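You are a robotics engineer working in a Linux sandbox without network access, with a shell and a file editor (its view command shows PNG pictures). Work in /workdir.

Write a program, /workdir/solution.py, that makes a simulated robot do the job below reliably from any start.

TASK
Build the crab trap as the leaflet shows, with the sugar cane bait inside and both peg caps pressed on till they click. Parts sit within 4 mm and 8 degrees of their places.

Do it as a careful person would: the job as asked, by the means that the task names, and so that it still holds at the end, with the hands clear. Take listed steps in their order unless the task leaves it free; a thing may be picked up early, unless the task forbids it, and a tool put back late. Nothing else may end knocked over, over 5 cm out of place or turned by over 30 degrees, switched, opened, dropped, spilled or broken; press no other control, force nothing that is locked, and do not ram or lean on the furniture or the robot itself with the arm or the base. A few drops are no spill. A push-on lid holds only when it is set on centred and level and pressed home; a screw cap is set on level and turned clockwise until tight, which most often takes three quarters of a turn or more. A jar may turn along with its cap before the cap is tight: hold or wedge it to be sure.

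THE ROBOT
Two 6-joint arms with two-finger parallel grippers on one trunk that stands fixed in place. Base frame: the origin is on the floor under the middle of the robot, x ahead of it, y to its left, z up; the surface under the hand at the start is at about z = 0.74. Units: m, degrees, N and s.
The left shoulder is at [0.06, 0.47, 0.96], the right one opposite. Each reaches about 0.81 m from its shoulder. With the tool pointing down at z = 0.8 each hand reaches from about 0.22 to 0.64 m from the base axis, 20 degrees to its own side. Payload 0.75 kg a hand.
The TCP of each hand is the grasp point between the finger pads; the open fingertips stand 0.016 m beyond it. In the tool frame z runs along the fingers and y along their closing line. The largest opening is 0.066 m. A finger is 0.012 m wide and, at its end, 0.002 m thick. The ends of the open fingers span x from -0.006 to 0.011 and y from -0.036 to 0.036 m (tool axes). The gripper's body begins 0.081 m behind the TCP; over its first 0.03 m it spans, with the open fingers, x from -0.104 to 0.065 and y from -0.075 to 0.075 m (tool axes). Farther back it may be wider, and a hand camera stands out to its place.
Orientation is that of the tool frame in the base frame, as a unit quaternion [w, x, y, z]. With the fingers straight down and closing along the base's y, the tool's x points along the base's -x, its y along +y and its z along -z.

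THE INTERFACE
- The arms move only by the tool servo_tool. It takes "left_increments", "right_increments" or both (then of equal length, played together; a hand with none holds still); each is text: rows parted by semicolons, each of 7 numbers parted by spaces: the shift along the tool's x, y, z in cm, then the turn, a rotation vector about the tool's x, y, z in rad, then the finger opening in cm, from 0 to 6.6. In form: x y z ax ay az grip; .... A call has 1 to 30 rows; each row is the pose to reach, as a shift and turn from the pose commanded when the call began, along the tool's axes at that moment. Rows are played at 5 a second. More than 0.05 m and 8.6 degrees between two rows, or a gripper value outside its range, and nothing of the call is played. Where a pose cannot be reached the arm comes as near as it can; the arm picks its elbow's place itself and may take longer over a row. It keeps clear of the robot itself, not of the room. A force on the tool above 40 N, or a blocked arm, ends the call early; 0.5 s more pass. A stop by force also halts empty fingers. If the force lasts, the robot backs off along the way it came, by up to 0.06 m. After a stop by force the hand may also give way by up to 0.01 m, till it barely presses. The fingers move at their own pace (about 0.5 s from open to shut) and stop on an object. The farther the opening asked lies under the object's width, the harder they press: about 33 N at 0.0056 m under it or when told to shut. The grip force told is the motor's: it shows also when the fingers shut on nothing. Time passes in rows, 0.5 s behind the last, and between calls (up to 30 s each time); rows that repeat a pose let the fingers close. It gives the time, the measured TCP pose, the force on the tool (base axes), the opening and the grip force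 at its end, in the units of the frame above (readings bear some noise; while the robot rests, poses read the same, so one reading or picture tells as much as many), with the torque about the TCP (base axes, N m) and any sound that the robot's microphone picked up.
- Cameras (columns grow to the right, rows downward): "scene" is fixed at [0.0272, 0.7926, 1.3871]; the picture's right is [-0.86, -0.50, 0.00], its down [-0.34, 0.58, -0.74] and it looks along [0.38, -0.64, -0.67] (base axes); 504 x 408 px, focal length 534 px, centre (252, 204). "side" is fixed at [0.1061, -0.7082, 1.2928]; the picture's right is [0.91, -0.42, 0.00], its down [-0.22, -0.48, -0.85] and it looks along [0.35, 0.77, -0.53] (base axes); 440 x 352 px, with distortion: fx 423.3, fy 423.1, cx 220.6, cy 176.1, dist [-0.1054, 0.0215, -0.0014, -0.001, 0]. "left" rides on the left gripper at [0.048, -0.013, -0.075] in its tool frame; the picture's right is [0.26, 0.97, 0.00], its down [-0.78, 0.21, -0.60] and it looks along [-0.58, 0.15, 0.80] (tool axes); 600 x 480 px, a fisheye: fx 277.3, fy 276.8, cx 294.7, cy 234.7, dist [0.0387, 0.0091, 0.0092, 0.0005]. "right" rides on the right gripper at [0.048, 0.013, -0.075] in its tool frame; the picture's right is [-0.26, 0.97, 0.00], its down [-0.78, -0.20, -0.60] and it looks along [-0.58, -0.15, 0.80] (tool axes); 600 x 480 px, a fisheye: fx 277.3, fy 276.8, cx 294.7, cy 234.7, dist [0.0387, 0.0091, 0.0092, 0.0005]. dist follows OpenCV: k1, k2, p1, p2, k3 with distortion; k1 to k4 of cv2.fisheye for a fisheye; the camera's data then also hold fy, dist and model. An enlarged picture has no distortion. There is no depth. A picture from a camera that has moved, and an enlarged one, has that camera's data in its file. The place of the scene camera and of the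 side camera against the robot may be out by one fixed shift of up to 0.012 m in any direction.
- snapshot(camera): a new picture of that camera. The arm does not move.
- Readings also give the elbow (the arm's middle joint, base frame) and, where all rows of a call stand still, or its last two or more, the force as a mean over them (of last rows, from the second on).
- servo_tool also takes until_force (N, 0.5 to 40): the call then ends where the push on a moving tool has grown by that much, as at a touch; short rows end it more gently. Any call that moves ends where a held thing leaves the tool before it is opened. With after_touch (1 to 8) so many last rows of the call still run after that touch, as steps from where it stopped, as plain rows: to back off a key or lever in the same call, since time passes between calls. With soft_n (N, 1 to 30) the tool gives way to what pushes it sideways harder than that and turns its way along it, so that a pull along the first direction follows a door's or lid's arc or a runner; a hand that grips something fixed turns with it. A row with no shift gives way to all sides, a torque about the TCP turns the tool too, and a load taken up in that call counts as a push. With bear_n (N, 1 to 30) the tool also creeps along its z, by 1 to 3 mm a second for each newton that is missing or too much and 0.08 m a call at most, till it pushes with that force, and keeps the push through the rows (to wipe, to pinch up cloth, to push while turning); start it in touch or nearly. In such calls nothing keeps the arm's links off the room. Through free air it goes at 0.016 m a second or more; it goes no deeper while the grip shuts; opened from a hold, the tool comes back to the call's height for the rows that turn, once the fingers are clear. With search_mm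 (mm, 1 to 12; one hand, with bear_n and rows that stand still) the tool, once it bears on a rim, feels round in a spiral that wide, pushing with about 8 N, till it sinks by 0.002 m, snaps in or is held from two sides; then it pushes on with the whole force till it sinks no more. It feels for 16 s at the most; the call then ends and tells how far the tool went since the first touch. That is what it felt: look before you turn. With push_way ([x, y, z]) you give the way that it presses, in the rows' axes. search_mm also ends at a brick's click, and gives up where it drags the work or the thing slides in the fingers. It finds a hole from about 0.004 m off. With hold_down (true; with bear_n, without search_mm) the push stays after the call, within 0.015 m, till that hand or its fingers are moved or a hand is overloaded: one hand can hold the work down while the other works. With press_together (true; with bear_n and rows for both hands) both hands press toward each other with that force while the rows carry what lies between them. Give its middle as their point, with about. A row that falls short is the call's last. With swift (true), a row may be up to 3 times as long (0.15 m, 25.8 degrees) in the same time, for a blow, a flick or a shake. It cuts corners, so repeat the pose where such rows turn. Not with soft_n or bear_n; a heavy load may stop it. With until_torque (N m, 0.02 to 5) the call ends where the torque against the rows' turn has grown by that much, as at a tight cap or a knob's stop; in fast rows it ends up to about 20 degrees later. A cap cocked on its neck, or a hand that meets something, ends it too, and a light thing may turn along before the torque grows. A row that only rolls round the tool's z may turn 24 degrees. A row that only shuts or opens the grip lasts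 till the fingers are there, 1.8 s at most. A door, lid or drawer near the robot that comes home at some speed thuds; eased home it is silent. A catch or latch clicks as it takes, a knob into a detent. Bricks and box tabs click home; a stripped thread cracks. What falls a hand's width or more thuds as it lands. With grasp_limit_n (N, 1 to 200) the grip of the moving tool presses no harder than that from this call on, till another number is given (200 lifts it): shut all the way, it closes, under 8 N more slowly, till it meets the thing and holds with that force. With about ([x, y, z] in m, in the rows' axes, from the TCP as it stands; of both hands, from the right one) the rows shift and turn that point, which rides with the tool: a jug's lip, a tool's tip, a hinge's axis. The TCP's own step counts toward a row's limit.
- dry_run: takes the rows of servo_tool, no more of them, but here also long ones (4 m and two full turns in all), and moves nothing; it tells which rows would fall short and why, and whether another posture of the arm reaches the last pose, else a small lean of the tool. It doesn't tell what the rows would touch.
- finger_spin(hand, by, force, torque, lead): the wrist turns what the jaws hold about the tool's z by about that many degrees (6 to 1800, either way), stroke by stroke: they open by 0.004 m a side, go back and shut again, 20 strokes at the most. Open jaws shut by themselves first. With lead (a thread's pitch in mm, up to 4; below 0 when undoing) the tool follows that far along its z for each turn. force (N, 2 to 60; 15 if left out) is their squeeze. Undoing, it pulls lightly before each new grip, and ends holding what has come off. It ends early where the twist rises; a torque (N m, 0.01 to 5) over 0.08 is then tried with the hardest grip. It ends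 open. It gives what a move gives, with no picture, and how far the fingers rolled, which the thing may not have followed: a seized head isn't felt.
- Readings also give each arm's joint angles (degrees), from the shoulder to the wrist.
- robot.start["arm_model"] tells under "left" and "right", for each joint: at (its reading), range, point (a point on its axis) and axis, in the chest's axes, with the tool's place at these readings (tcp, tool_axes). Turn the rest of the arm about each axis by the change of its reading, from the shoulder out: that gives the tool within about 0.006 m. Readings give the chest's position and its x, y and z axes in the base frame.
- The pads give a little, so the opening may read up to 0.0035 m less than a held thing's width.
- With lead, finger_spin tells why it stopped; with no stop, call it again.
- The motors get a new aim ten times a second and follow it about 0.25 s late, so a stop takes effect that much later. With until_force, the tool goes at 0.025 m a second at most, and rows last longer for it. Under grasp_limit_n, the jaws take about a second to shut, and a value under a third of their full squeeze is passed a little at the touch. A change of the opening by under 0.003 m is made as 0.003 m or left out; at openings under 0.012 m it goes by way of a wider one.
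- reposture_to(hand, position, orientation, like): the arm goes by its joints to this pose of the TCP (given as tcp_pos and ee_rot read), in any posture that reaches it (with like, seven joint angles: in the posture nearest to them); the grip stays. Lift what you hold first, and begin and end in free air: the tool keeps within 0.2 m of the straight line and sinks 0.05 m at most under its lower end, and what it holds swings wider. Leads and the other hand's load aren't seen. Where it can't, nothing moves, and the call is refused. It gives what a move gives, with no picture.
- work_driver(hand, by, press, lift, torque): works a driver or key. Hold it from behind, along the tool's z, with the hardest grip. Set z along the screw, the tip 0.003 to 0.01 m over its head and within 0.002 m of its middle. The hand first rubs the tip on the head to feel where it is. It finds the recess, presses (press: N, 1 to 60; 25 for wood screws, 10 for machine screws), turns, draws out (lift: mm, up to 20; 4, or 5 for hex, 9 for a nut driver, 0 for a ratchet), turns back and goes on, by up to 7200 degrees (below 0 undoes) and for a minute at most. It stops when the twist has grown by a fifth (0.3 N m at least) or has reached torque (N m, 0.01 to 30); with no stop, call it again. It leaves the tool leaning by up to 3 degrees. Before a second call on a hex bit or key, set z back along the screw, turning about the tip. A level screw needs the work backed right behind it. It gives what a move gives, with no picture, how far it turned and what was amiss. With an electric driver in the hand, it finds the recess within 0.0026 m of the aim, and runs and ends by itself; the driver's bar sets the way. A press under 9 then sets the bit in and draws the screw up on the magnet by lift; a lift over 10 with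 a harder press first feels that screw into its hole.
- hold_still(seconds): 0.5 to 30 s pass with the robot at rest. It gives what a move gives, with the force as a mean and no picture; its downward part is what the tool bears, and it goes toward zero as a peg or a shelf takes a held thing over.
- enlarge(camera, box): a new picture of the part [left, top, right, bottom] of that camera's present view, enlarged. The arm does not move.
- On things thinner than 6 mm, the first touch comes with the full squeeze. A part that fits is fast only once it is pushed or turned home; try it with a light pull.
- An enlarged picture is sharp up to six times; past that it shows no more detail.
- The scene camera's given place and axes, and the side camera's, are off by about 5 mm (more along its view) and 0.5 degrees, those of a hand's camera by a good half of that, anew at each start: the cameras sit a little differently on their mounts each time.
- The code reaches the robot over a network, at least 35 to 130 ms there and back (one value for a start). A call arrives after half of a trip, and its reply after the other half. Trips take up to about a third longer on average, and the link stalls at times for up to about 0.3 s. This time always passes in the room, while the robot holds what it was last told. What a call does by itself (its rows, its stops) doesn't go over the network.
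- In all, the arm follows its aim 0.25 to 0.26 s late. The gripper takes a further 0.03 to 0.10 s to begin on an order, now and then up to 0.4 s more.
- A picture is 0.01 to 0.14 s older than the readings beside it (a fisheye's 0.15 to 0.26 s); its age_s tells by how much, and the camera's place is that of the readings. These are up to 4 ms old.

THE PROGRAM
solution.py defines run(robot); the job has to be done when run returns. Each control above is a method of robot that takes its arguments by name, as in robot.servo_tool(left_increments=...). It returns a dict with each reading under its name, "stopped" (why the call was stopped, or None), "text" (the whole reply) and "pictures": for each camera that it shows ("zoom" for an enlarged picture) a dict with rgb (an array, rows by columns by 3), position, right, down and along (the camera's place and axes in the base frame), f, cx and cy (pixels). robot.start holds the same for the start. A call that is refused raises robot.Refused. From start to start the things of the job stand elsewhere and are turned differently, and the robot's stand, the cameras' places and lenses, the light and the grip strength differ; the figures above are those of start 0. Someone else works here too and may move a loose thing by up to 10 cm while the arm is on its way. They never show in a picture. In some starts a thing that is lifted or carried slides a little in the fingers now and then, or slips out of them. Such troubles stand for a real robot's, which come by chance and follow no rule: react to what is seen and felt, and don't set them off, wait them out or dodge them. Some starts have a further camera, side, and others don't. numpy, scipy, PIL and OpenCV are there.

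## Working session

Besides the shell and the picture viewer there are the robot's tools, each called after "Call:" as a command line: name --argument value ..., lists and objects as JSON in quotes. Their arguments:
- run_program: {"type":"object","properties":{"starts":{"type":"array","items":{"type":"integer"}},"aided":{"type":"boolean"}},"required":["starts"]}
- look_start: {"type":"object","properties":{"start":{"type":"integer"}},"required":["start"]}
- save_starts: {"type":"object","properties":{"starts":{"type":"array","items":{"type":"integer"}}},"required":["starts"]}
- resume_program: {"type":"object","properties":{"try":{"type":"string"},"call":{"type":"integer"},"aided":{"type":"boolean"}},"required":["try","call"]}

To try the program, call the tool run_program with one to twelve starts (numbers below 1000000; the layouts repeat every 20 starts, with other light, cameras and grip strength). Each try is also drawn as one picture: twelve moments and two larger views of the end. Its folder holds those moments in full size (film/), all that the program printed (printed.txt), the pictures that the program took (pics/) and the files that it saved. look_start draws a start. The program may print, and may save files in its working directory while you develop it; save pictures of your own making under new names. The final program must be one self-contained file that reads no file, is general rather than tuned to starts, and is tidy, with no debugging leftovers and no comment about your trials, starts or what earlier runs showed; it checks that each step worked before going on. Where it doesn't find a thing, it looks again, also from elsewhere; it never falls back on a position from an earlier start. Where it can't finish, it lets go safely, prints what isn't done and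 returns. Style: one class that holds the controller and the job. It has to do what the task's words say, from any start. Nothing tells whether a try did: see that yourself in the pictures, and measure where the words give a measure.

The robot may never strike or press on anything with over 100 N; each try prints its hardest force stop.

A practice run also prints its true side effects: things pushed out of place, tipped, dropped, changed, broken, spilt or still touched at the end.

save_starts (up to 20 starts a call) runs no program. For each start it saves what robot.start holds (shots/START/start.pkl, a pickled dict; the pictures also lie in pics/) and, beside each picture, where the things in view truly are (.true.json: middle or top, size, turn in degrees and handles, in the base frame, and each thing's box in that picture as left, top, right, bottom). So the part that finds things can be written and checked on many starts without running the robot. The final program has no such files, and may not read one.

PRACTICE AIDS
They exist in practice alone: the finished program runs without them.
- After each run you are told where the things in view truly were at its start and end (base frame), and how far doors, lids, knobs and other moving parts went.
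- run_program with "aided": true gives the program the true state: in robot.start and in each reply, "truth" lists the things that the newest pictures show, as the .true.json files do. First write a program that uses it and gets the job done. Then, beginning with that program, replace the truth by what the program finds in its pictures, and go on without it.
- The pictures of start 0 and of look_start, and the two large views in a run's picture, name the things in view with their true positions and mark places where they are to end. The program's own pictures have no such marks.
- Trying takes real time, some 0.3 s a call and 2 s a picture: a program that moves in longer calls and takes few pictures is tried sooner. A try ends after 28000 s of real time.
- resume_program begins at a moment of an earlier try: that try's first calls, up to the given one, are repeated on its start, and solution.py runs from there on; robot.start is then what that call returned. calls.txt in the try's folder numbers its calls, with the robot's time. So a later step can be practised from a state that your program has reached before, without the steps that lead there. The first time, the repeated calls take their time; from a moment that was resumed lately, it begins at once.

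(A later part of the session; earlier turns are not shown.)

```bash
cd /workdir && ls && wc -l src/* && cat dev/mk.sh && cat dev/t_plan.sh && cat dev/t_plan.py && cat /tmp/t.py
```

```text
__pycache__
dev
pics
runs
shots
solution.py
src
start0
   343 src/a_head.py
   248 src/b_geom.py
   358 src/c_vision.py
   286 src/d_find.py
   208 src/e_motion.py
   193 src/f_plan.py
   189 src/g_frame.py
   414 src/h_hand.py
     3 src/y_run.py
  2242 total
#!/bin/bash
# mk.sh main.py : solution.py = core + harness + main
cd /workdir; cat src/[a-x]_*.py dev/harness.py "$@" > solution.py; python3 -m py_compile solution.py && wc -l solution.py
(python3 dev/t_plan.py 0 1 2 3 4 5 6 7 8 9 > /tmp/a.txt 2>&1 & python3 dev/t_plan.py 10 11 12 13 14 15 16 17 18 19 > /tmp/b.txt 2>&1; wait); cat /tmp/a.txt /tmp/b.txt
from load import *
import os
class R:
    def __init__(s,st): s.start=st
def world(s):
    b=CrabTrapBuilder(R(start(s)))
    for k,T,t in layout(s):
        if t and t['tilt']>45:
            sh=b.shapes[k]; T=shift(*T[:2,3],740+sh.size[0]/2)@turn('z',t['yaw']+float(os.environ.get('LY',90)))@turn('y',90)@shift(*-sh.middle)
        b.new_thing(k,T)
    return b
if __name__=='__main__':
  for s in map(int,sys.argv[1:]):
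    b=world(s); fr=b.all('frame')[0]; out=[]; t0=time.time()
    def drag(arm,grip,route): out.append('DRAG(%s%d %d,%d,%.0f>%d,%d,%.0f L%.1f)'%(arm.hand[0],len(route),*route[0][:2,3],heading(route[0]),*route[-1][:2,3],heading(route[-1]),b.leverage(route,grip))); fr.pose=route[-1].copy(); return 1
    def carry(w):
        t=w.thing
        if w.base: t.parent=fr; t.pose=t.seat=w.seat; t.fitted=True; out.append('%s%s%.0f'%(t.kind[:2],w.arm.hand[0].upper(),w.cost)+('AB'[int(w.tool[0,0]<0)] if t.kind=='board' else ''))
        else: out.append('%s(%s %s %d,%d>%d,%d w%d c%.0f)'%('LAY' if lies(w.seat) else 'ASIDE',t.kind,w.arm.hand[0],*t.pose[:2,3],*w.seat[:2,3],w.width,w.cost)); t.pose=w.seat
    b.drag=drag; b.carry=carry; b.confirm=lambda *a,**k:None
    for i,kind in enumerate(STEPS):
        try: carry(b.prepare(STEPS[i:]))
        except Trouble as e: out.append('!!! '+str(e)); break
    import re; print(s,"%.0fs"%(time.time()-t0),re.sub(r"DRAG\((\w+) .*?>(.*?) L.*?\)",r"D(\1 \2)"," ".join(out)),flush=True)
import sys; sys.path.insert(0,'/workdir/dev')
from t_plan import *
core.GRIPS['lever']=(12,[(x,0,z) for x in (-64,8,25,50,75) for z in (11,12.5)])
core.LEANS['lever']=range(-32,33,4)
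for s in (3,12,16,17):
    b=world(s); t=b.all('lever')[0]; g=b.grips(t); c=b.taking_costs(t,g)[0]; print(s,t.pose[:2,3],heading(t.pose))
    for i in np.argsort(c)[:4]:
        T=t.pose@g.taking[i]; print('  ',round(c[i],1),apply(g.taking[i],PAD),g.tilt[i],'lean %.0f'%np.degrees(np.arcsin(g.taking[i][1,2])),joint_angles('left',T).round(),b.room(b.arms[0],T[None],hand_balls(31),b.obstacles(t)))
```

```bash
cd /workdir && cat src/a_head.py src/b_geom.py
```

```text
"""Builds the crab trap with two arms, guided by the hand cameras.

Lengths are in mm and angles in degrees unless said otherwise. Poses are 4x4
matrices. Every thing has a measured shape whose edges are fitted to the
pictures; one Kalman filter holds the things' poses together with the errors of
the arms' joints and camera mounts.
"""
import contextlib
import itertools
from types import SimpleNamespace

import cv2
import numpy as np
from scipy.sparse import csr_matrix
from scipy.sparse.csgraph import dijkstra
from scipy.spatial.transform import Rotation

HANDS = ("left", "right")
TABLE = 740.0
DOWN = np.diag([-1.0, 1.0, -1.0, 1.0])


def shift(x=0.0, y=0.0, z=0.0):
    """Pure translation."""
    pose = np.eye(4)
    pose[:3, 3] = x, y, z
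    return pose


def turn(axis, angle):
    """Rotation about the x, y or z axis; an array of angles gives an array of poses."""
    angle = np.radians(angle)
    i, j = {"x": (1, 2), "y": (2, 0), "z": (0, 1)}[axis]
    pose = np.tile(np.eye(4), np.shape(angle) + (1, 1))
    pose[..., i, i] = pose[..., j, j] = np.cos(angle)
    pose[..., j, i] = np.sin(angle)
    pose[..., i, j] = -np.sin(angle)
    return pose


def inverse(pose):
    return np.linalg.inv(pose)


def apply(pose, points):
    """Points carried by a pose, or by each of an array of poses."""
    points = np.asarray(points, float)
    if points.ndim == 1:
        return pose[..., :3, :3] @ points + pose[..., :3, 3]
    return points @ np.swapaxes(pose[..., :3, :3], -1, -2) + pose[..., None, :3, 3]


def twisted(pose, twist):
    """The pose shifted by twist[:3] and turned about its origin by twist[3:] (rad)."""
    result = pose.copy()
    result[:3, :3] = Rotation.from_rotvec(twist[3:]).as_matrix() @ pose[:3, :3]
    result[:3, 3] += twist[:3]
    return result


def difference(goal, pose):
    """The twist that takes pose to goal."""
    rotation = Rotation.from_matrix(goal[:3, :3] @ pose[:3, :3].T)
    return np.r_[goal[:3, 3] - pose[:3, 3], rotation.as_rotvec()]


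def heading(pose):
    return np.degrees(np.arctan2(pose[1, 0], pose[0, 0]))


def level(pose, height):
    """The pose stood upright at this height."""
    return shift(*pose[:2, 3], height) @ turn("z", heading(pose))


def lies(pose):
    return pose[..., 2, 2] < 0.5


def length(vectors):
    return np.linalg.norm(vectors, axis=-1)


def unit(vectors):
    return vectors / (length(vectors)[..., None] + 1e-12)


def both_sides(boxes):
    """The boxes and their mirror images in y."""
    return [box for x0, x1, y0, y1, z0, z1 in boxes
            for box in ((x0, x1, y0, y1, z0, z1), (x0, x1, -y1, -y0, z0, z1))]


def holed_bar(x0, x1, half_width, z0, z1, holes):
    """Boxes of a bar along x with square holes, each given as (x, half its width)."""
    boxes = []
    for x, half in holes:
        boxes.append((x0, x - half, -half_width, half_width, z0, z1))
        boxes += both_sides([(x - half, x + half, half, half_width, z0, z1)])
        x0 = x + half
    return boxes + [(x0, x1, -half_width, half_width, z0, z1)]


def grooved_posts(end, top):
    """Boxes of the frame's two posts at its +x or -x end."""
    plan = ((107.7, 124.4, 42.6, 59.2), (100.5, 107.7, 51.9, 59.2),
            (117.1, 124.4, 35.4, 42.6), (100.5, 107.7, 35.4, 42.6))
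    return both_sides([(*sorted((end * x0, end * x1)), y0, y1, 15, top)
                       for x0, x1, y0, y1 in plan])


# Shapes stand on z = 0. Boxes are (x0, x1, y0, y1, z0, z1), turned pieces are
# (x, y, profile of (radius, z)) and the rims of round holes (x, y, radius, z).
PEGS = ((-112.4, 47.2), (-112.4, -47.2))
SHAPES = {
    "frame": dict(
        paint="dark wood",
        boxes=[(-125, 125, -60, 60, 0, 15)] + grooved_posts(1, 132) + grooved_posts(-1, 91.2),
        turned=[(x, y, ((4, 91.2), (4, 112.8), (3.2, 114))) for x, y in PEGS]
        + [(-64, 0, ((2.3, 15), (2.3, 35)))]),
    "bait": dict(paint="cane", turned=[(0, 0, ((12, 0), (12, 40)))]),
    "board": dict(paint="wood", bevel=1.2, boxes=[(-106.5, 106.5, -4, 4, 0, 75)]),
    "grille": dict(
        paint="pale wood", bevel=0.6,
        boxes=[(-30.7, 30.7, -4, 4, 0, 12.5), (-30.7, 30.7, -4, 4, 62.5, 75),
               (-41.5, -30.7, -4, 4, 0, 75), (30.7, 41.5, -4, 4, 0, 75)]),
    "roof": dict(
        paint="wood", trim="pale wood",
        boxes=[(-111.5, 111.5, -60, 60, 0, 9.6)]
        + holed_bar(-76.5, 98.6, 14, 9.6, 26, ((-48.5, 6.4), (13.5, 5.9))),
        holes=[(-99, y, 4.7, 9.6) for _, y in PEGS]),
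    "cap": dict(
        paint="dark wood", turned=[(0, 0, ((10.4, 0), (10.4, 16.5), (7.5, 18.8), (0.5, 20)))]),
    "door": dict(
        paint="red", bevel=0.6,
        boxes=[(-41.5, 41.5, -4, 4, 0, 126), (-41.5, -7.3, -4, 4, 126, 140),
               (7.3, 41.5, -4, 4, 126, 140)]),
    "rest": dict(
        paint="blue",
        boxes=[(-5.4, 5.4, -5.4, 5.4, 0, 20), (-8.8, 8.8, -14, 14, 20, 45.3)]
        + both_sides([(-8.8, 8.8, 7.1, 14, 45.3, 63)])),
    "lever": dict(
        paint="green", bevel=0.3,
        boxes=[(-84, 104.5, -6, 6, 0, 12), (-47.3, -41.9, -11, 11, 0, 12),
               (-20.1, -14.7, -11, 11, 0, 12)],
        turned=[(-93, 0, ((11.4, 0), (11.4, 12)))],
        holes=[(-93, 0, 6.2, 12)]),
    "stick": dict(
        paint="white",
        turned=[(0, 0, ((4.6, 0), (4.6, 100))), (0, 0, ((11.1, 100), (11.1, 115.5), (8, 119)))]),
    "tray": dict(
        paint="pale wood",
        boxes=[(-168, 82, -22, 78, 0, 8), (22, 32, 41, 73, 8, 18), (-108, -98, 41, 73, 8, 18)]
        + holed_bar(-68, 17, 14, 8, 32, ((-51.4, 6.2), (0, 5.3)))),
    "rack": dict(
        paint="pale wood", bevel=0.7,
        boxes=[(-115, 115, -85, 85, 0, 8), (-100, 100, 4.6, 14.7, 8, 25.5),
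               (-100, 100, -14.7, -4.6, 8, 25.5)]
        + both_sides([(-100, 100, 47.3, 57.4, 8, 25.5), (-100, 100, 66.6, 76.7, 8, 25.5)])),
}
SHAPES["hand"] = dict(
    paint="white",
    boxes=[(-15, 15, -36, 36, -25, 16), (-27, 27, -60, 60, -72, -25), (-35, 68, -78, 78, -105, -72),
           (-114, -35, -31, 31, -145, -95), (-45, 35, -36, 36, -236, -105)])
SHAPES["stocked rack"] = dict(
    paint="pale wood", trim="wood", bevel=1.0,
    boxes=SHAPES["rack"]["boxes"][:1] + [(-106.5, 106.5, y - 4, y + 4, 8, 83) for y in (-62, 0)])
ROUND = ("bait", "cap", "stick")
SMALL = ("bait", "cap", "rest")
PLATES = ("board", "grille", "door")
STANDS = ("tray", "rack")
RACK_SLOTS = (-62, 0, 62)
# The turns about its own upright that leave a part looking the same.
ALIKE = {**dict.fromkeys(SHAPES, (0,)), **dict.fromkeys(PLATES + ("rest",), (0, 180)),
         **dict.fromkeys(ROUND, range(0, 360, 15))}

# The leaflet's steps, and each part's seats in the frame.
STEPS = ("bait", "board", "board", "grille", "roof", "cap", "cap", "door", "rest", "lever", "stick")
KIT = ("tray", "frame", "roof", "rack", "board", "board", "door", "grille", "lever", "stick",
       "rest", "bait", "cap", "cap")
SEATS = {
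    "bait": [shift(-64, 0, 15)],
    "board": [shift(0, y, 15) for _, y in PEGS],
    "grille": [shift(-112.4, 0, 15) @ turn("z", 90)],
    "roof": [shift(-13.4, 0, 91.2)],
    "cap": [shift(x, y, 100.8) for x, y in PEGS],
    "door": [shift(112.4, 0, 15) @ turn("z", 90)],
    "rest": [shift(0, 0, 97.2)],
    "lever": [shift(31, 0, 142.5)],
    "stick": [shift(-62, 0, 55)],
}


def new_gate(rim, sways, x=0.0, pivot=None, host=None):
    """A narrow place on a part's way in, in the frame or in a host that is fitted to it.

    The part meets it with its point at x, at the height rim above the seat. It is felt for by
    these sways, which turn the part about its point at pivot where that is already held.
    """
    return SimpleNamespace(rim=rim, sways=sways, x=x, pivot=pivot, host=host)


def zigzag(across, along):
    """Sways to and fro across a slot, which grow and spread out along it."""
    swing = (-1) ** np.arange(16) * np.linspace(1, 1.5, 16)
    spread = np.repeat((0, 0, 0.5, -0.5, 1, -1, 0.7, -0.7), 2)
    return np.outer(swing, across) + np.outer(spread, along)


def star(radius):
    """Sways that pass near the middle from all sides."""
    angle = np.radians(np.arange(18) * 160)
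    return np.c_[np.cos(angle), np.sin(angle)] * np.linspace(0.4, 1, 18)[:, None] * radius


GATES = {
    "bait": [new_gate(22, star(4))],
    "board": [new_gate(117, zigzag((0, 3), (0, 0)), 106.5),
              new_gate(76.2, zigzag((0, 3), (0, 0)), -106.5, pivot=106.5)],
    "grille": [new_gate(99, zigzag((0, 1), (0, 1))), new_gate(76.2, zigzag((3, 0), (0, 1.5)))],
    "roof": [new_gate(22.8, star(4.5), -99)],
    "cap": [new_gate(13.2, star(4))],
    "door": [new_gate(117, zigzag((3, 0), (0, 2)))],
    "rest": [new_gate(20, star(4), host="roof")],
    "lever": [new_gate(17.7, zigzag((0, 2), (1.5, 0)), -31, host="rest"),
              new_gate(12.5, zigzag((0, 2.5), (0, 0)), 81.4, pivot=-31)],
    "stick": [new_gate(99.5, star(0), host="lever"), new_gate(62.2, star(1.5), host="roof")],
}
WATCHED = ("roof", "lever")  # These hide their gates from the hand that holds them.
# The gates on a part's way back to where it stood: into the rack, the tray's hole or onto a top.
OPEN_GATE = new_gate(5, ())
HOME_GATES = {"stick": new_gate(24, star(2)),
              **dict.fromkeys(PLATES, new_gate(17.5, zigzag((0, 3), (0, 0))))}
# Shifts along the frame on the way in, as (heights, shifts): they keep a part's end off the posts.
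DETOURS = {"board": ((60, 70, 99, 108), (0, 1.5, 1.5, -2.5)), "roof": ((32, 40), (0, -4))}

# How a part is gripped: its width between the pads and the places (x, y, z) of the grip.
GRIPS = {
    "frame": (24, [(x, y, z) for x, z in ((112.4, 116), (-112.4, 75)) for _, y in PEGS]),
    "bait": (24, [(0, 0, 30)]),
    "board": (8, [(x, 0, 58) for x in (-62, -45, -25, 0, 25, 45, 62)]),
    "grille": (8, [(x, 0, 65) for x in (-30, -15, 0, 15, 30)]),
    "roof": (28, [(0, 0, 20.5)]),
    "cap": (21, [(0, 0, 12.5)]),
    "door": (8, [(x, 0, z) for x in (-25, 0, 25) for z in (114, 100)]),
    "rest": (28, [(0, 0, 46)]),
    "lever": (12, [(x, 0, z) for x in (8, 25) for z in (11, 12.5)]),
    "stick": (22, [(0, 0, 108)]),
}
# Where there is no other way, the hand may lean over a pad to take a part.
LEANS = {**dict.fromkeys(("grille", "door"), range(-24, 25, 8)),
         **dict.fromkeys(("rest", "lever"), range(-20, 21, 4))}
APPROACH = 19  # The fingers open this much wider than what they are to take.
PAD = np.array([3.0, 0.0, 8.0])
CAMERA = np.array([48.0, 0.0, -75.0])

# The hand as balls (x, y, z, radius) in tool axes; a finger's y counts from its pad.
FINGER_BALLS = np.array([
    (0.5, 2, 13, 3), (6, 2, 13, 3), (-2, 5, 2, 5), (7, 5, 2, 5), (-4, 9, -12, 8), (7, 9, -12, 8),
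    (-9, 13, -30, 10), (9, 13, -30, 10), (-17, 16, -50, 11), (0, 16, -50, 11), (17, 16, -50, 11),
    (-12, 16, -68, 10), (10, 16, -68, 10)])
BODY_BALLS = np.array(
    [(x, y, -88, 16) for x in (-18, 10) for y in (-62, -31, 0, 31, 62)]
    + [(x, y, z, r) for x, z, r in ((55, -84, 13), (-94, -116, 20), (-72, -124, 20))
       for y in (-11, 11)]
    + [(35, 0, -90, 12), (-8, 0, -125, 36), (-5, 0, -165, 34), (0, 0, -200, 36)])

# What to keep off, in the tray's axes: the leaflets on their stands at the back of the bench,
# each a slab from (y, z) to (y, z) between two x, and the neighbours' work at both ends.
LEAFLETS = (((243, 0), (435, 265), -190, 230), ((245, 265), (437, 0), 234, 660),
            ((260, 0), (295, 195), 277, 610), ((245, 265), (437, 0), -620, -194),
            ((260, 0), (295, 195), -570, -230))
NEIGHBOURS = ((-700, -240, -12, 205, 0, 36), (-700, -310, -35, 250, 0, 70),
              (760, 1200, -100, 400, 0, 250), (234, 660, 243, 440, 0, 4))
OVERHANG = 25
BENCH = (-350, 690, -105 - OVERHANG, 243)
MAP_CELL = 2.0
SPOT_SPINS = range(0, 360, 30)
# Looks at the bench, as (x, y, distance, tilt) in the tray's axes. Until the tray is seen they
# are aimed at the bench in front of the left arm.
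LOOKOUTS = ((-30, 60, 440, 15), (230, 60, 440, 15), (490, 130, 400, 15), (-150, 0, 380, 0),
            (100, 0, 380, 0), (350, 0, 380, 0), (-130, 150, 340, 10), (120, 150, 340, 10),
            (350, 150, 340, 10), (560, 60, 360, 10), (280, 100, 400, 35), (0, 60, 400, 35))
FIRST_GLANCE = shift(320, 280, TABLE) @ turn("z", -90)
PLATFORM = SimpleNamespace(boxes=np.array([(-300, 172, -900, 900, 0, 833)]), cylinders=())
ROBOT_BOXES = np.vstack([PLATFORM.boxes, both_sides(
    [(0, 160, 432, 508, 0, 894), (0, 145, 405, 535, 0, 894), (0, 125, 405, 535, 0, 1000)])])
ROBOT_GUARD = 7  # The arms keep this far off these by themselves, going by their readings.
LINK_BOX = np.array([(-40, 75, -45, 45, -30, 330)])
TABLE_BOX = (172, 2000, -2000, 2000, 0, TABLE)

JOINT_RANGE = np.array([(-175, 175), (-104, 70), (2, 178), (-175, 175), (-105, 126), (-175, 175)])
SHOULDERS = {"left": np.array([60.0, 470.0, 960.0]), "right": np.array([60.0, -470.0, 960.0])}
JOINT_STIFFNESS = np.array([300, 300, 300, 60, 60, 60])  # N m / rad
UPPER_ARM, FOREARM, WRIST_TO_TCP = (60.0, 0.0, 300.0), 300.0, 199.7


def joint_frames(hand, q):
    """Frames of the six joints and of the tool for joint angles q[..., 6]."""
    q = np.moveaxis(np.asarray(q, float), -1, 0)
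    links = (shift(*SHOULDERS[hand]), shift(), shift(*UPPER_ARM), shift(z=FOREARM), shift(), shift())
    frames = [np.eye(4)]
    for link, axis, angle in zip(links, "zyyzyz", q):
        frames.append(frames[-1] @ link @ turn(axis, angle))
    return frames[1:] + [frames[-1] @ shift(z=WRIST_TO_TCP)]


def tool_pose(hand, q):
    return joint_frames(hand, q)[-1]


def jacobian(hand, q, point):
    """How a point on the tool shifts and turns with each joint."""
    frames = np.array(joint_frames(hand, q))
    axes = frames[range(6), :3, (2, 1, 1, 2, 1, 2)]
    return np.c_[np.cross(axes, point - frames[:6, :3, 3]), axes].T


def joint_angles(hand, pose):
    """Elbow-up joint angles for tool poses, NaN where there are none."""
    x, y, z = np.moveaxis(apply(pose, (0, 0, -WRIST_TO_TCP)) - SHOULDERS[hand], -1, 0)
    upper, crank = np.hypot(UPPER_ARM[0], UPPER_ARM[2]), np.arctan2(UPPER_ARM[0], UPPER_ARM[2])
    cosine = (x * x + y * y + z * z - upper ** 2 - FOREARM ** 2) / (2 * upper * FOREARM)
    bend = np.arccos(np.where(abs(cosine) < 1, cosine, np.nan))
    lean = np.arctan2(np.hypot(x, y), z) - np.arctan2(FOREARM * np.sin(bend),
                                                      upper + FOREARM * np.cos(bend))
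    waist, shoulder, elbow = np.degrees([np.arctan2(y, x), lean - crank, bend + crank])
    wrist = np.swapaxes(turn("z", waist) @ turn("y", shoulder + elbow), -1, -2) @ pose
    roll, pitch, spin = np.degrees([np.arctan2(wrist[..., 1, 2], wrist[..., 0, 2]),
                                    np.arccos(np.clip(wrist[..., 2, 2], -1, 1)),
                                    np.arctan2(wrist[..., 2, 1], -wrist[..., 2, 0])])
    return np.stack([waist, shoulder, elbow, roll, pitch, spin], -1)


def within_limits(q, margin):
    return ((q > JOINT_RANGE[:, 0] + margin) & (q < JOINT_RANGE[:, 1] - margin)).all(-1)


def reachable(q):
    """Whether joint angles keep clear of the limits, a straight elbow and a straight wrist."""
    return within_limits(q, 8) & (q[..., 2] > 27) & (q[..., 4] > 15) & (abs(q[..., 3]) < 80)


# The fingers as the hand camera sees them (y counts from the pad): straight edges, by which
# the camera's mount is calibrated, and convex pieces that cover them.
FINGER_EDGES = np.array([
    (7.96, 0, 16.12, -0.75, -0.09, 15.99), (-1.02, -0.13, 16.09, -10.51, 2.55, -10.26),
    (-10.52, 2.55, -10.25, -24.44, 6.42, -49.26), (2.66, 1.72, -1.22, -16.55, 6.97, -54.53),
    (2.34, 1.63, -0.57, 10.39, 5.97, -41.93), (8.7, -0.28, 17.17, 18.01, 5.34, -32.85),
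    (8.47, 1.71, 17.06, 18.6, 22.9, -32.65), (-17.45, 6.97, -55.74, 10.96, 7.47, -55.62)])
FINGER_PIECES = (
    [(8.5, 0, 16.5), (-1.2, 0, 16.5), (8.5, 2, 16.5), (-1, 2, 16), (18.5, 5.5, -35),
     (19, 24, -33), (-27, 6.5, -55), (-20, 24, -55)],
    [(x, y, z) for x, z in ((18, -35), (24, -41), (26.5, -45), (27.3, -49), (26, -54), (20, -59),
                            (-26, -58)) for y in (6.5, 26)],
    [(x, y, z) for x in (-20, 20) for y in (7.5, 26.5) for z in (-55, -76)])

# Colours as (lowest hue, highest hue, lowest saturation, highest saturation, lowest value).
PAINTS = {
    "dark wood": (6, 32, 0.33, 1.1, 0.05), "wood": (12, 34, 0.3, 1.1, 0.1),
    "pale wood": (29, 56, 0.19, 1.1, 0.12), "red": (-12, 18, 0.26, 1.1, 0.15),
    "cane": (46, 82, 0.22, 1.1, 0.12), "green": (90, 165, 0.27, 1.1, 0.08),
    "blue": (185, 235, 0.32, 1.1, 0.08), "white": (-180, 360, -1, 0.17, 0.4),
}


def corners(box):
    return np.array(list(itertools.product(*np.reshape(box, (3, 2)))), float)


def box_edges(box, step):
    """Points along a box's twelve edges, and the axis that each runs along."""
    points, axes = [], []
    for axis in range(3):
        spans = [box[2 * i:2 * i + 2] for i in range(3)]
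        low, high = spans[axis]
        count = max(1, round((high - low) / step))
        spans[axis] = low + (high - low) * (np.arange(count) + 0.5) / count
        points += itertools.product(*spans)
        axes += [axis] * (4 * count)
    return np.array(points, float), np.array(axes)


def circle(x, y, radius, z, count):
    """Points on a level circle, and its directions there."""
    angle = np.arange(count) * 2 * np.pi / count
    cos, sin = np.cos(angle), np.sin(angle)
    return np.c_[x + radius * cos, y + radius * sin, np.full(count, z)], np.c_[-sin, cos, 0 * cos]


def build_shape(paint, trim=None, boxes=(), turned=(), holes=(), bevel=0.0):
    """Samples a shape's edges, its turned faces and points just inside and outside it.

    An edge sample is a point, the edge's direction and the normals of the two faces there.
    The paint is that of the first piece, the trim that of the others where it differs.
    """
    boxes = np.array(boxes, float).reshape(-1, 6)
    edges, inner, faces, cylinders = [], [], [], []
    for box in boxes:
        points, axes = box_edges(box, 2.0)
        along, u, v = (np.eye(3)[(axes + i) % 3] for i in range(3))
        quarters = np.array([(1, 1), (1, -1), (-1, -1), (-1, 1)])
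        around = np.stack([points + 0.2 * (a * u + b * v) + 0.013 * along
                           for a, b in quarters])[:, :, None]
        solid = ((around > boxes[:, 0::2]) & (around < boxes[:, 1::2])).all(-1).any(-1)
        out = -quarters[solid.argmax(0)] * (solid.sum(0) == 1)[:, None]
        edges.append(np.c_[points, along, out[:, :1] * u, out[:, 1:] * v][solid.sum(0) % 2 == 1])
        inner.append(box_edges(box + np.tile([2, -2], 3), 8.0)[0])
    for x, y, profile in turned:
        normals = [(0, -1), *unit(np.diff(profile, axis=0))[:, ::-1] * (1, -1), (0, 1)]
        for (r, z), below, above in zip(profile, normals, normals[1:]):
            ring, along = circle(x, y, r, z, max(1, round(np.pi * r)))
            outward = np.cross(along, (0, 0, 1))
            edges.append(np.hstack([ring, along] + [outward * radial + (0, 0, upward)
                                                    for radial, upward in (below, above)]))
        for (r0, z0), (r1, z1) in zip(profile, profile[1:]):
            cylinders.append((x, y, min(r0, r1), z0, z1))
            slope = np.array([r1 - r0, z1 - z0])
            count = max(1, round(length(slope) / 2))
            for r, z in (r0, z0) + np.outer((np.arange(count) + 0.5) / count, slope):
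                faces.append((x, y, r, z, *unit(slope)))
                inner.append(circle(x, y, max(r - 2, 0), z, 5)[0])
    edges += [np.pad(np.hstack(circle(*hole, round(np.pi * hole[2]))), ((0, 0), (0, 6)))
              for hole in holes]
    edges = np.vstack(edges)
    edges = edges[np.unique(np.round(edges[:, :3] + 0.21 * edges[:, 3:6]), axis=0, return_index=True)[1]]
    coats = [list(PAINTS).index(trim if trim and i else paint) for i in range(len(inner))]
    inner = np.vstack([np.c_[points, np.full(len(points), coat)]
                       for points, coat in zip(inner, coats)])
    order = np.random.default_rng(0).permutation
    inner = order(inner)[:70]
    bounds = np.array(list(boxes) + [(x - r, x + r, y - r, y + r, z0, z1)
                                     for x, y, r, z0, z1 in cylinders])
    low, high = bounds[:, 0::2].min(0), bounds[:, 1::2].max(0)
    balls = np.vstack([box_edges(box, 30.0)[0] for box in bounds] + list(map(corners, bounds)))
    return SimpleNamespace(
        bevel=bevel, boxes=boxes, cylinders=cylinders, faces=np.array(faces).reshape(-1, 6),
        edges=order(edges), inner=inner[:, :3], coats=inner[:, 3].astype(int), paint=coats[0],
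        outer=order(box_edges(np.c_[low - 5, high + 5].ravel(), 10.0)[0])[:32],
        bounds=bounds, middle=(low + high) / 2, size=high - low,
        lying=shift(z=high[0]) @ turn("y", 90) @ shift(z=-high[2] / 2),
        reversed=shift(z=high[2]) @ turn("x", 180),
        balls=np.pad(balls, ((0, 0), (0, 1))))


def contour(shape, eye):
    """Points and directions along which the turned faces pass out of sight of the eye."""
    x, y, radius, z, run, rise = shape.faces.T
    dx, dy = eye[0] - x, eye[1] - y
    cosine = (radius + run / rise * (eye[2] - z)) / (np.hypot(dx, dy) + 1e-9)
    found = []
    for side in (1, -1):
        angle = np.arctan2(dy, dx) + side * np.arccos(np.clip(cosine, -1, 1))
        cos, sin = np.cos(angle), np.sin(angle)
        found.append(np.c_[x + radius * cos, y + radius * sin, z,
                           run * cos, run * sin, rise][abs(cosine) < 1])
    return np.pad(np.vstack(found), ((0, 0), (0, 6)))


def silhouette(shape, eye):
    """Samples of the edges at which the shape passes out of sight of the eye."""
    edges = np.vstack([shape.edges, contour(shape, eye)])
    sight = eye - edges[:, :3]
    return edges[(sight * edges[:, 6:9]).sum(1) * (sight * edges[:, 9:]).sum(1) <= 0]


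def rounded(edges, bevel, eye):
    """Where the eye sees edge samples, given that the edges are rounded off."""
    points, along, first, second = np.split(edges, 4, axis=1)
    corner, grazing = first + second, unit(np.cross(along, eye - points))
    return points + bevel * (grazing * np.sign((grazing * corner).sum(1))[:, None] - corner)


def hidden(shape, points, eye):
    """Which of the points the shape hides from the eye; all in the shape's axes."""
    skin = 0.15
    ray = eye - points
    ray[abs(ray) < 1e-9] = 1e-9
    first = (shape.boxes[:, 0::2] + skin - points[:, None]) / ray[:, None]
    second = (shape.boxes[:, 1::2] - skin - points[:, None]) / ray[:, None]
    enter, leave = np.minimum(first, second).max(2), np.maximum(first, second).min(2)
    result = ((leave > np.maximum(enter, 0)) & (enter < 1)).any(1)
    square = (ray[:, :2] ** 2).sum(1)
    for x, y, radius, z0, z1 in shape.cylinders:
        offset = points[:, :2] - (x, y)
        middle = -(offset * ray[:, :2]).sum(1) / square
        half = np.sqrt(np.maximum(
            middle ** 2 - ((offset ** 2).sum(1) - (radius - skin) ** 2) / square, 0))
        ends = (np.array([[z0 + skin], [z1 - skin]]) - points[:, 2]) / ray[:, 2]
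        enter = np.maximum(middle - half, ends.min(0))
        result |= (np.minimum(middle + half, ends.max(0)) > np.maximum(enter, 0)) & (enter < 1)
    return result


def clearance(poses, balls, obstacles):
    """For each pose, the smallest gap between its balls and obstacles, each (pose, boxes)."""
    centres = apply(poses, balls[:, :3])
    gaps = np.full(len(poses), 60.0)
    for pose, boxes in obstacles:
        local = apply(inverse(pose), centres)
        outside = np.maximum(boxes[:, 0::2].min(0) - local, local - boxes[:, 1::2].max(0))
        rows, columns = np.nonzero(outside.max(-1) - balls[:, 3] < gaps[:, None])
        near = local[rows, columns, None]
        beyond = np.maximum(boxes[:, 0::2] - near, near - boxes[:, 1::2])
        distance = length(np.maximum(beyond, 0)) + np.minimum(beyond.max(-1), 0)
        np.minimum.at(gaps, rows, distance.min(-1) - balls[columns, 3])
    return gaps


def hand_balls(opening):
    finger = FINGER_BALLS + (0, opening / 2, 0, 0)
    return np.vstack([finger, finger * (1, -1, 1, 1), BODY_BALLS])


def between(first, last, count):
    """Evenly spaced poses from first to last, both included."""
    twist = difference(last, first)
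    return np.array([twisted(first, share * twist) for share in np.linspace(0, 1, count)])


def project(view, points):
    """Pixels of points given in the fisheye camera's axes."""
    radius = np.hypot(points[..., 0], points[..., 1]) + 1e-9
    angle = np.arctan2(radius, points[..., 2])
    bent = angle * np.polyval(view.lens, angle * angle)
    return points[..., :2] * (bent / radius)[..., None] * view.focal + view.centre


def pixel_values(image, pixels, *layers):
    """Nearest pixels of an image whose border holds the value for what lies outside."""
    columns = np.clip(pixels[..., 0] + 0.5, 0, image.shape[1] - 1).astype(int)
    rows = np.clip(pixels[..., 1] + 0.5, 0, image.shape[0] - 1).astype(int)
    return image[(rows, columns, *layers)]


def edge_offsets(view, pixels, normals, width):
    """How far along their normals the picture's edges lie from the pixels, with weights."""
    reach = np.ceil(2.5 * width) + 1.5
    steps = np.arange(-reach, reach + 0.1, 0.5)
    across = pixels[:, None] + steps[:, None] * normals[:, None]
    along = normals[:, None, ::-1] * (1, -1)
    profile = np.mean([cv2.remap(view.image, (across + k * along).astype(np.float32), None,
                                 cv2.INTER_LINEAR, borderMode=cv2.BORDER_REPLICATE)
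                       for k in range(-2, 3)], axis=0)
    slope = length(profile[:, 4:] - profile[:, :-4])
    before, here, after = slope[:, :-2], slope[:, 1:-1], slope[:, 2:]
    peak = (here >= before) & (here > after)
    place = steps[3:-3] + peak * 0.25 * (before - after) / np.minimum(before - 2 * here + after, -1e-6)
    faint = 7 + 0.1 * profile[:, 3:-3].mean(2)
    support = peak * here ** 2 / (here ** 2 + faint ** 2) * np.exp(-0.5 * (place / width) ** 2)
    total = support.sum(1)
    return (support * place).sum(1) / (total + 1e-9), total / (total + 0.2)


def edge_map(view, blur):
    """Edge strength above its surroundings, blurred, for each of eight directions."""
    if not view.edges:
        gx, gy = (cv2.Sobel(view.image, cv2.CV_32F, *order) / 4 for order in ((1, 0), (0, 1)))
        xx, xy, yy = (gx * gx).sum(2), (gx * gy).sum(2), (gy * gy).sum(2)
        faint = 10 + 0.12 * view.image.mean(2)
        layers = []
        for angle in np.arange(8) * np.pi / 8:
            cos, sin = float(np.cos(angle)), float(np.sin(angle))
            square = np.maximum(cos * cos * xx + 2 * cos * sin * xy + sin * sin * yy, 0)
            layers.append((square / (xx + yy + 1e-3)) ** 4 * square / (square + faint ** 2))
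        view.edges[0] = np.dstack(layers) * view.clear[..., None]
    if blur not in view.edges:
        near = cv2.GaussianBlur(view.edges[0], (0, 0), blur)
        view.edges[blur] = (near - cv2.blur(near, (round(8 * blur) + 9,) * 2)) * view.clear[..., None]
    return view.edges[blur]


def paint_map(view):
    """How well each pixel has each of the colours, from 0 to 1.

    The cane's cut end takes on the tint of any shade, and is told as a small bright spot.
    """
    hue, saturation, value = cv2.split(cv2.cvtColor(view.image / 255, cv2.COLOR_RGB2HSV))
    hue, saturation = np.where(hue > 300, hue - 360, hue), saturation * value / (value + 0.16)
    margins = np.dstack([
        np.minimum.reduce([(hue - low) / 6, (high - hue) / 6, (saturation - pale) / 0.1,
                           (rich - saturation) / 0.1, (value / dark - 1) * 2])
        for low, high, pale, rich, dark in PAINTS.values()])
    ground = 0.01 + np.maximum(*(cv2.morphologyEx(value, cv2.MORPH_OPEN, np.ones(line, np.uint8))
                                 for line in ((1, 49), (49, 1))))
    cut_end = np.minimum.reduce([(hue - 33) / 6, (170 - hue) / 6, (value / ground - 1.15) / 0.2])
    cane = margins[..., list(PAINTS).index("cane")]
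    np.maximum(cane, np.minimum(cut_end, 0.3), out=cane)
    return np.where(view.clear[..., None], np.clip(margins + 0.5, 0, 1), 0.3)
```

```bash
cd /workdir && cat src/e_motion.py
```

```text
    # ---- Moving ----

    @staticmethod
    def commanded(arm, q):
        """The pose to command for these true joint angles, given the joints' sag and friction."""
        frames = joint_frames(arm.hand, q)
        elbow, hand = (apply(inverse(frames[0]), point)[0]
                       for point in (frames[2][:3, 3], apply(frames[5], (0, 0, 80))))
        sag = np.array([0, 0.00195 * hand + 0.0012 * elbow, 0.00195 * (hand - elbow), 0, 0, 0])
        friction = (0.29, 0.22, 0.2, 0.14, 0.15, 0.3) + 0.42 * abs(sag)
        return tool_pose(arm.hand, q - arm.offsets - sag + friction * arm.slide)

    def anchor(self, arm):
        """Holds the tool where it is, in free air, by a command whose pose is known."""
        if not arm.anchored:
            arm.command = self.commanded(arm, arm.q + arm.offsets)
            rotation = np.roll(Rotation.from_matrix(arm.command[:3, :3]).as_quat(), 1)
            try:
                self.read(self.robot.reposture_to(
                    hand=arm.hand, position=(arm.command[:3, 3] / 1000).tolist(),
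                    orientation=rotation.tolist()))
                arm.anchored = True
            except self.robot.Refused:
                arm.command = tool_pose(arm.hand, arm.q)

    def send(self, arm, commands, opening=None, **options):
        """Plays commanded poses, a row each if they are near enough; tells why not, if not."""
        arm.opening = arm.opening if opening is None else float(np.clip(opening, 0, 66))
        poses = [arm.command]
        for goal in commands:
            step = difference(goal, poses[-1])
            parts = int(max(length(step[:3]) / 48, length(step[3:]) / 0.146)) + 1
            poses += list(between(poses[-1], goal, parts + 1)[1:])
        for first in range(1, len(poses), 30):
            batch = np.array(poses[first:first + 30])
            rows = [(*difference(step, shift()) * (0.1, 0.1, 0.1, 1, 1, 1), arm.opening / 10)
                    for step in inverse(arm.command) @ batch]
            text = "; ".join(" ".join(f"{value:.5f}" for value in row) for row in rows)
            reply = self.robot.servo_tool(**{arm.hand + "_increments": text}, **options)
            self.read(reply)
            arm.command = batch[-1]
            if reply["stopped"]:
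                arm.command, arm.anchored = tool_pose(arm.hand, arm.q), False
                return reply["stopped"]
            for key in reply:
                if "out of reach" in key:
                    arm.command, arm.anchored = self.commanded(arm, arm.q + arm.offsets), False
                    return reply[key]
        return None

    def follow(self, arm, path, opening=None, rest=0):
        """Leads the joints along true joint angles, a row each, against their friction."""
        commands, last = [], arm.q + arm.offsets
        for q in path:
            push = np.clip((q - last) / 0.12, -1, 1)
            arm.slide, last = push + (1 - abs(push)) * 0.7 * arm.slide, q
            commands.append(self.commanded(arm, q))
        if stopped := self.send(arm, commands + commands[-1:] * rest, opening):
            raise self.setback(arm, f"the {arm.hand} arm was stopped: {stopped}")

    def setback(self, arm, message, lost=None):
        """A trouble with an arm's present pose, which plans will avoid from now on."""
        arm.setbacks.append(self.where(arm.tool))
        arm.anchored = False
        return Trouble(message, lost)

    @staticmethod
    def paced(arm, path, pace):
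        """A dense joint path cut into rows of at most pace mm, the last ones shorter."""
        poses = tool_pose(arm.hand, path)
        turns = Rotation.from_matrix(poses[1:, :3, :3] @ np.swapaxes(poses[:-1, :3, :3], 1, 2))
        rows = np.maximum(length(np.diff(poses[:, :3, 3], axis=0)) / pace, turns.magnitude() / 0.13)
        rows = np.r_[0, np.cumsum(rows + 1e-9)]
        ease = min(1.0, rows[-1] / 3)
        marks = np.linspace(0, rows[-1] - ease, int(rows[-1] - ease) + 2)[1:]
        marks = np.r_[marks, rows[-1] - ease / 3, rows[-1]] if ease > 0.5 else np.r_[rows[-1]]
        return np.stack([np.interp(marks, rows, angles) for angles in path.T], axis=1)

    def angles(self, arm, poses):
        """True joint angles that bring the tool to these poses."""
        q = joint_angles(arm.hand, poses @ inverse(arm.tool.pose))
        if not within_limits(q - arm.offsets, -1).all():
            raise Trouble(f"the {arm.hand} arm does not reach there")
        return q

    def glide(self, arm, goal, pace=15.0, opening=None, rest=0):
        """Moves the tool straight to a pose."""
        path = self.angles(arm, between(self.where(arm.tool), goal, 12))
        self.follow(arm, self.paced(arm, path, pace), opening, rest)

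    def settle(self, arm, goal, across=1.5, height=2.0, tries=4):
        """Corrects the tool's place until it is near enough to a pose."""
        for _ in range(tries):
            error = difference(goal, self.where(arm.tool))
            if length(error[:2]) < across and abs(error[2]) < height:
                return
            self.follow(arm, [self.angles(arm, goal)])
        if length(difference(goal, self.where(arm.tool))[:3]) > 3:
            arm.anchored = False

    def grip(self, arm, opening, rows=3, **options):
        self.send(arm, [arm.command] * rows, opening, **options)

    def surroundings(self):
        """The robot's stand, the table and what else must be kept off."""
        found = [(shift(), np.vstack([ROBOT_BOXES, TABLE_BOX]))]
        for tray in self.all("tray"):
            found.append((tray.pose, np.array(NEIGHBOURS)))
            for (y0, z0), (y1, z1), x0, x1 in LEAFLETS:
                slope = turn("x", np.degrees(np.arctan2(z1 - z0, y1 - y0)))
                found.append((tray.pose @ shift(0, y0, z0) @ slope,
                              np.array([(x0, x1, 0, np.hypot(y1 - y0, z1 - z0), -3, 3)])))
        return found

    def solids(self, things):
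        return [(self.where(thing), thing.shape.bounds) for thing in things]

    def obstacles(self, *without):
        return self.surroundings() + self.solids(t for t in self.things if t not in without)

    @staticmethod
    def limbs(arm, q):
        """An arm at these joint angles as obstacles."""
        frames = joint_frames(arm.hand, q)
        return [(frames[1], LINK_BOX), (frames[2], LINK_BOX), (frames[6], arm.tool.shape.boxes)]

    @staticmethod
    def room(arm, poses, balls, obstacles):
        """The gaps between a hand at these poses and the obstacles or the robot's own guard."""
        read = tool_pose(arm.hand, joint_angles(arm.hand, poses) - arm.offsets)
        return np.minimum(clearance(poses, balls, obstacles),
                          clearance(read, balls, [(shift(), ROBOT_BOXES)]) - ROBOT_GUARD)

    @staticmethod
    def raised(arm, pose, height, back):
        """Joint angles with the tool at this height, drawn back at least so far to the shoulder."""
        inward = unit((SHOULDERS[arm.hand] - pose[:3, 3]) * (1, 1, 0))
        lifted = [shift(*inward[:2] * pull, max(0, height - pose[2, 3])) @ pose
                  for pull in range(back, 200, 10)]
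        q = joint_angles(arm.hand, np.array(lifted))
        return q[np.argmax(q[:, 2] > 24)]

    @staticmethod
    def balls(arm, opening=0):
        """The hand and its load as balls in tool axes."""
        balls = hand_balls(max(arm.width, opening))
        if arm.held:
            load = arm.held.shape.balls
            balls = np.vstack([balls, np.c_[apply(arm.held.pose, load[:, :3]), load[:, 3]]])
        return balls

    def free_way(self, arm, goal, balls):
        """Joint angles at the corners of a way to a pose that keeps the balls off everything."""
        start, first, last = self.where(arm.tool), arm.q + arm.offsets, self.angles(arm, goal)
        other = self.other(arm)
        obstacles = self.obstacles(arm.held) + self.limbs(other, other.q + other.offsets)
        ends = clearance(np.array([start, goal]), balls, obstacles)

        def shortfall(bends):
            count = 48 // (len(bends) - 1)
            path = np.vstack([np.linspace(a, b, count) for a, b in zip(bends, bends[1:])])
            poses = tool_pose(arm.hand, path)
            gone = np.r_[0, np.cumsum(length(np.diff(poses[:, :3, 3], axis=0)))]
            wanted = np.minimum(*(np.minimum(28, gap + 0.2 * np.maximum(way - 25, 0))
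                                  for gap, way in zip(ends, (gone, gone[-1] - gone))))
            return np.maximum(wanted - clearance(poses, balls, obstacles), 0)

        options = [np.array([first, last])]
        for out, back, lift in itertools.product((0, 70), (0, 70), range(40, 241, 40)):
            height = min(start[2, 3], goal[2, 3]) + lift
            options.append(np.array([first, self.raised(arm, start, height, out),
                                     self.raised(arm, goal, height, back), last]))
        best, least = None, np.full(1, np.inf)
        for attempt in range(500):
            if attempt < len(options):
                bends = options[attempt]
            else:
                bends = np.linspace(first, last, 4) if len(best) == 2 else best.copy()
                bends = bends if len(bends) == 5 else np.insert(bends, 2, bends[1:3].mean(0), 0)
                bends[self.random.integers(1, 4)] += self.random.normal(
                    0, self.random.choice((0.3, 1, 2)) * np.array((4, 4, 6, 6, 8, 10)))
                if not reachable(bends[1:-1] + (0, 0, 5, 0, 0, 0)).all():
                    continue
            lack = least if np.isnan(bends).any() else shortfall(bends)
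            if length(lack) + lack.max() < length(least) + least.max():
                best, least = bends, lack
            if least.max() < 3:
                break
        self.note("travel", arm, attempt, least.max(), ends)
        if least.max() > 15:
            arm.setbacks.append(goal)
            raise Trouble(f"the {arm.hand} arm has no free way")
        return best

    def travel(self, arm, goal, opening=None, rest=2):
        """Takes the tool to a pose by a way that keeps it and its load off everything."""
        self.anchor(arm)
        bends = self.free_way(arm, goal, self.balls(arm, opening or 0))
        legs = [self.paced(arm, np.linspace(a, b, 14), 34.0) for a, b in zip(bends, bends[1:])]
        self.follow(arm, np.vstack(legs), opening, rest)

    def make_way(self, arm):
        """Parks every arm but this one at its own side."""
        for other in self.arms:
            park = shift(*SHOULDERS[other.hand] + (230, 0, 120)) @ DOWN
            if other is not arm and length(difference(park, self.where(other.tool))[:3]) > 60:
                self.travel(other, park, rest=0)
```

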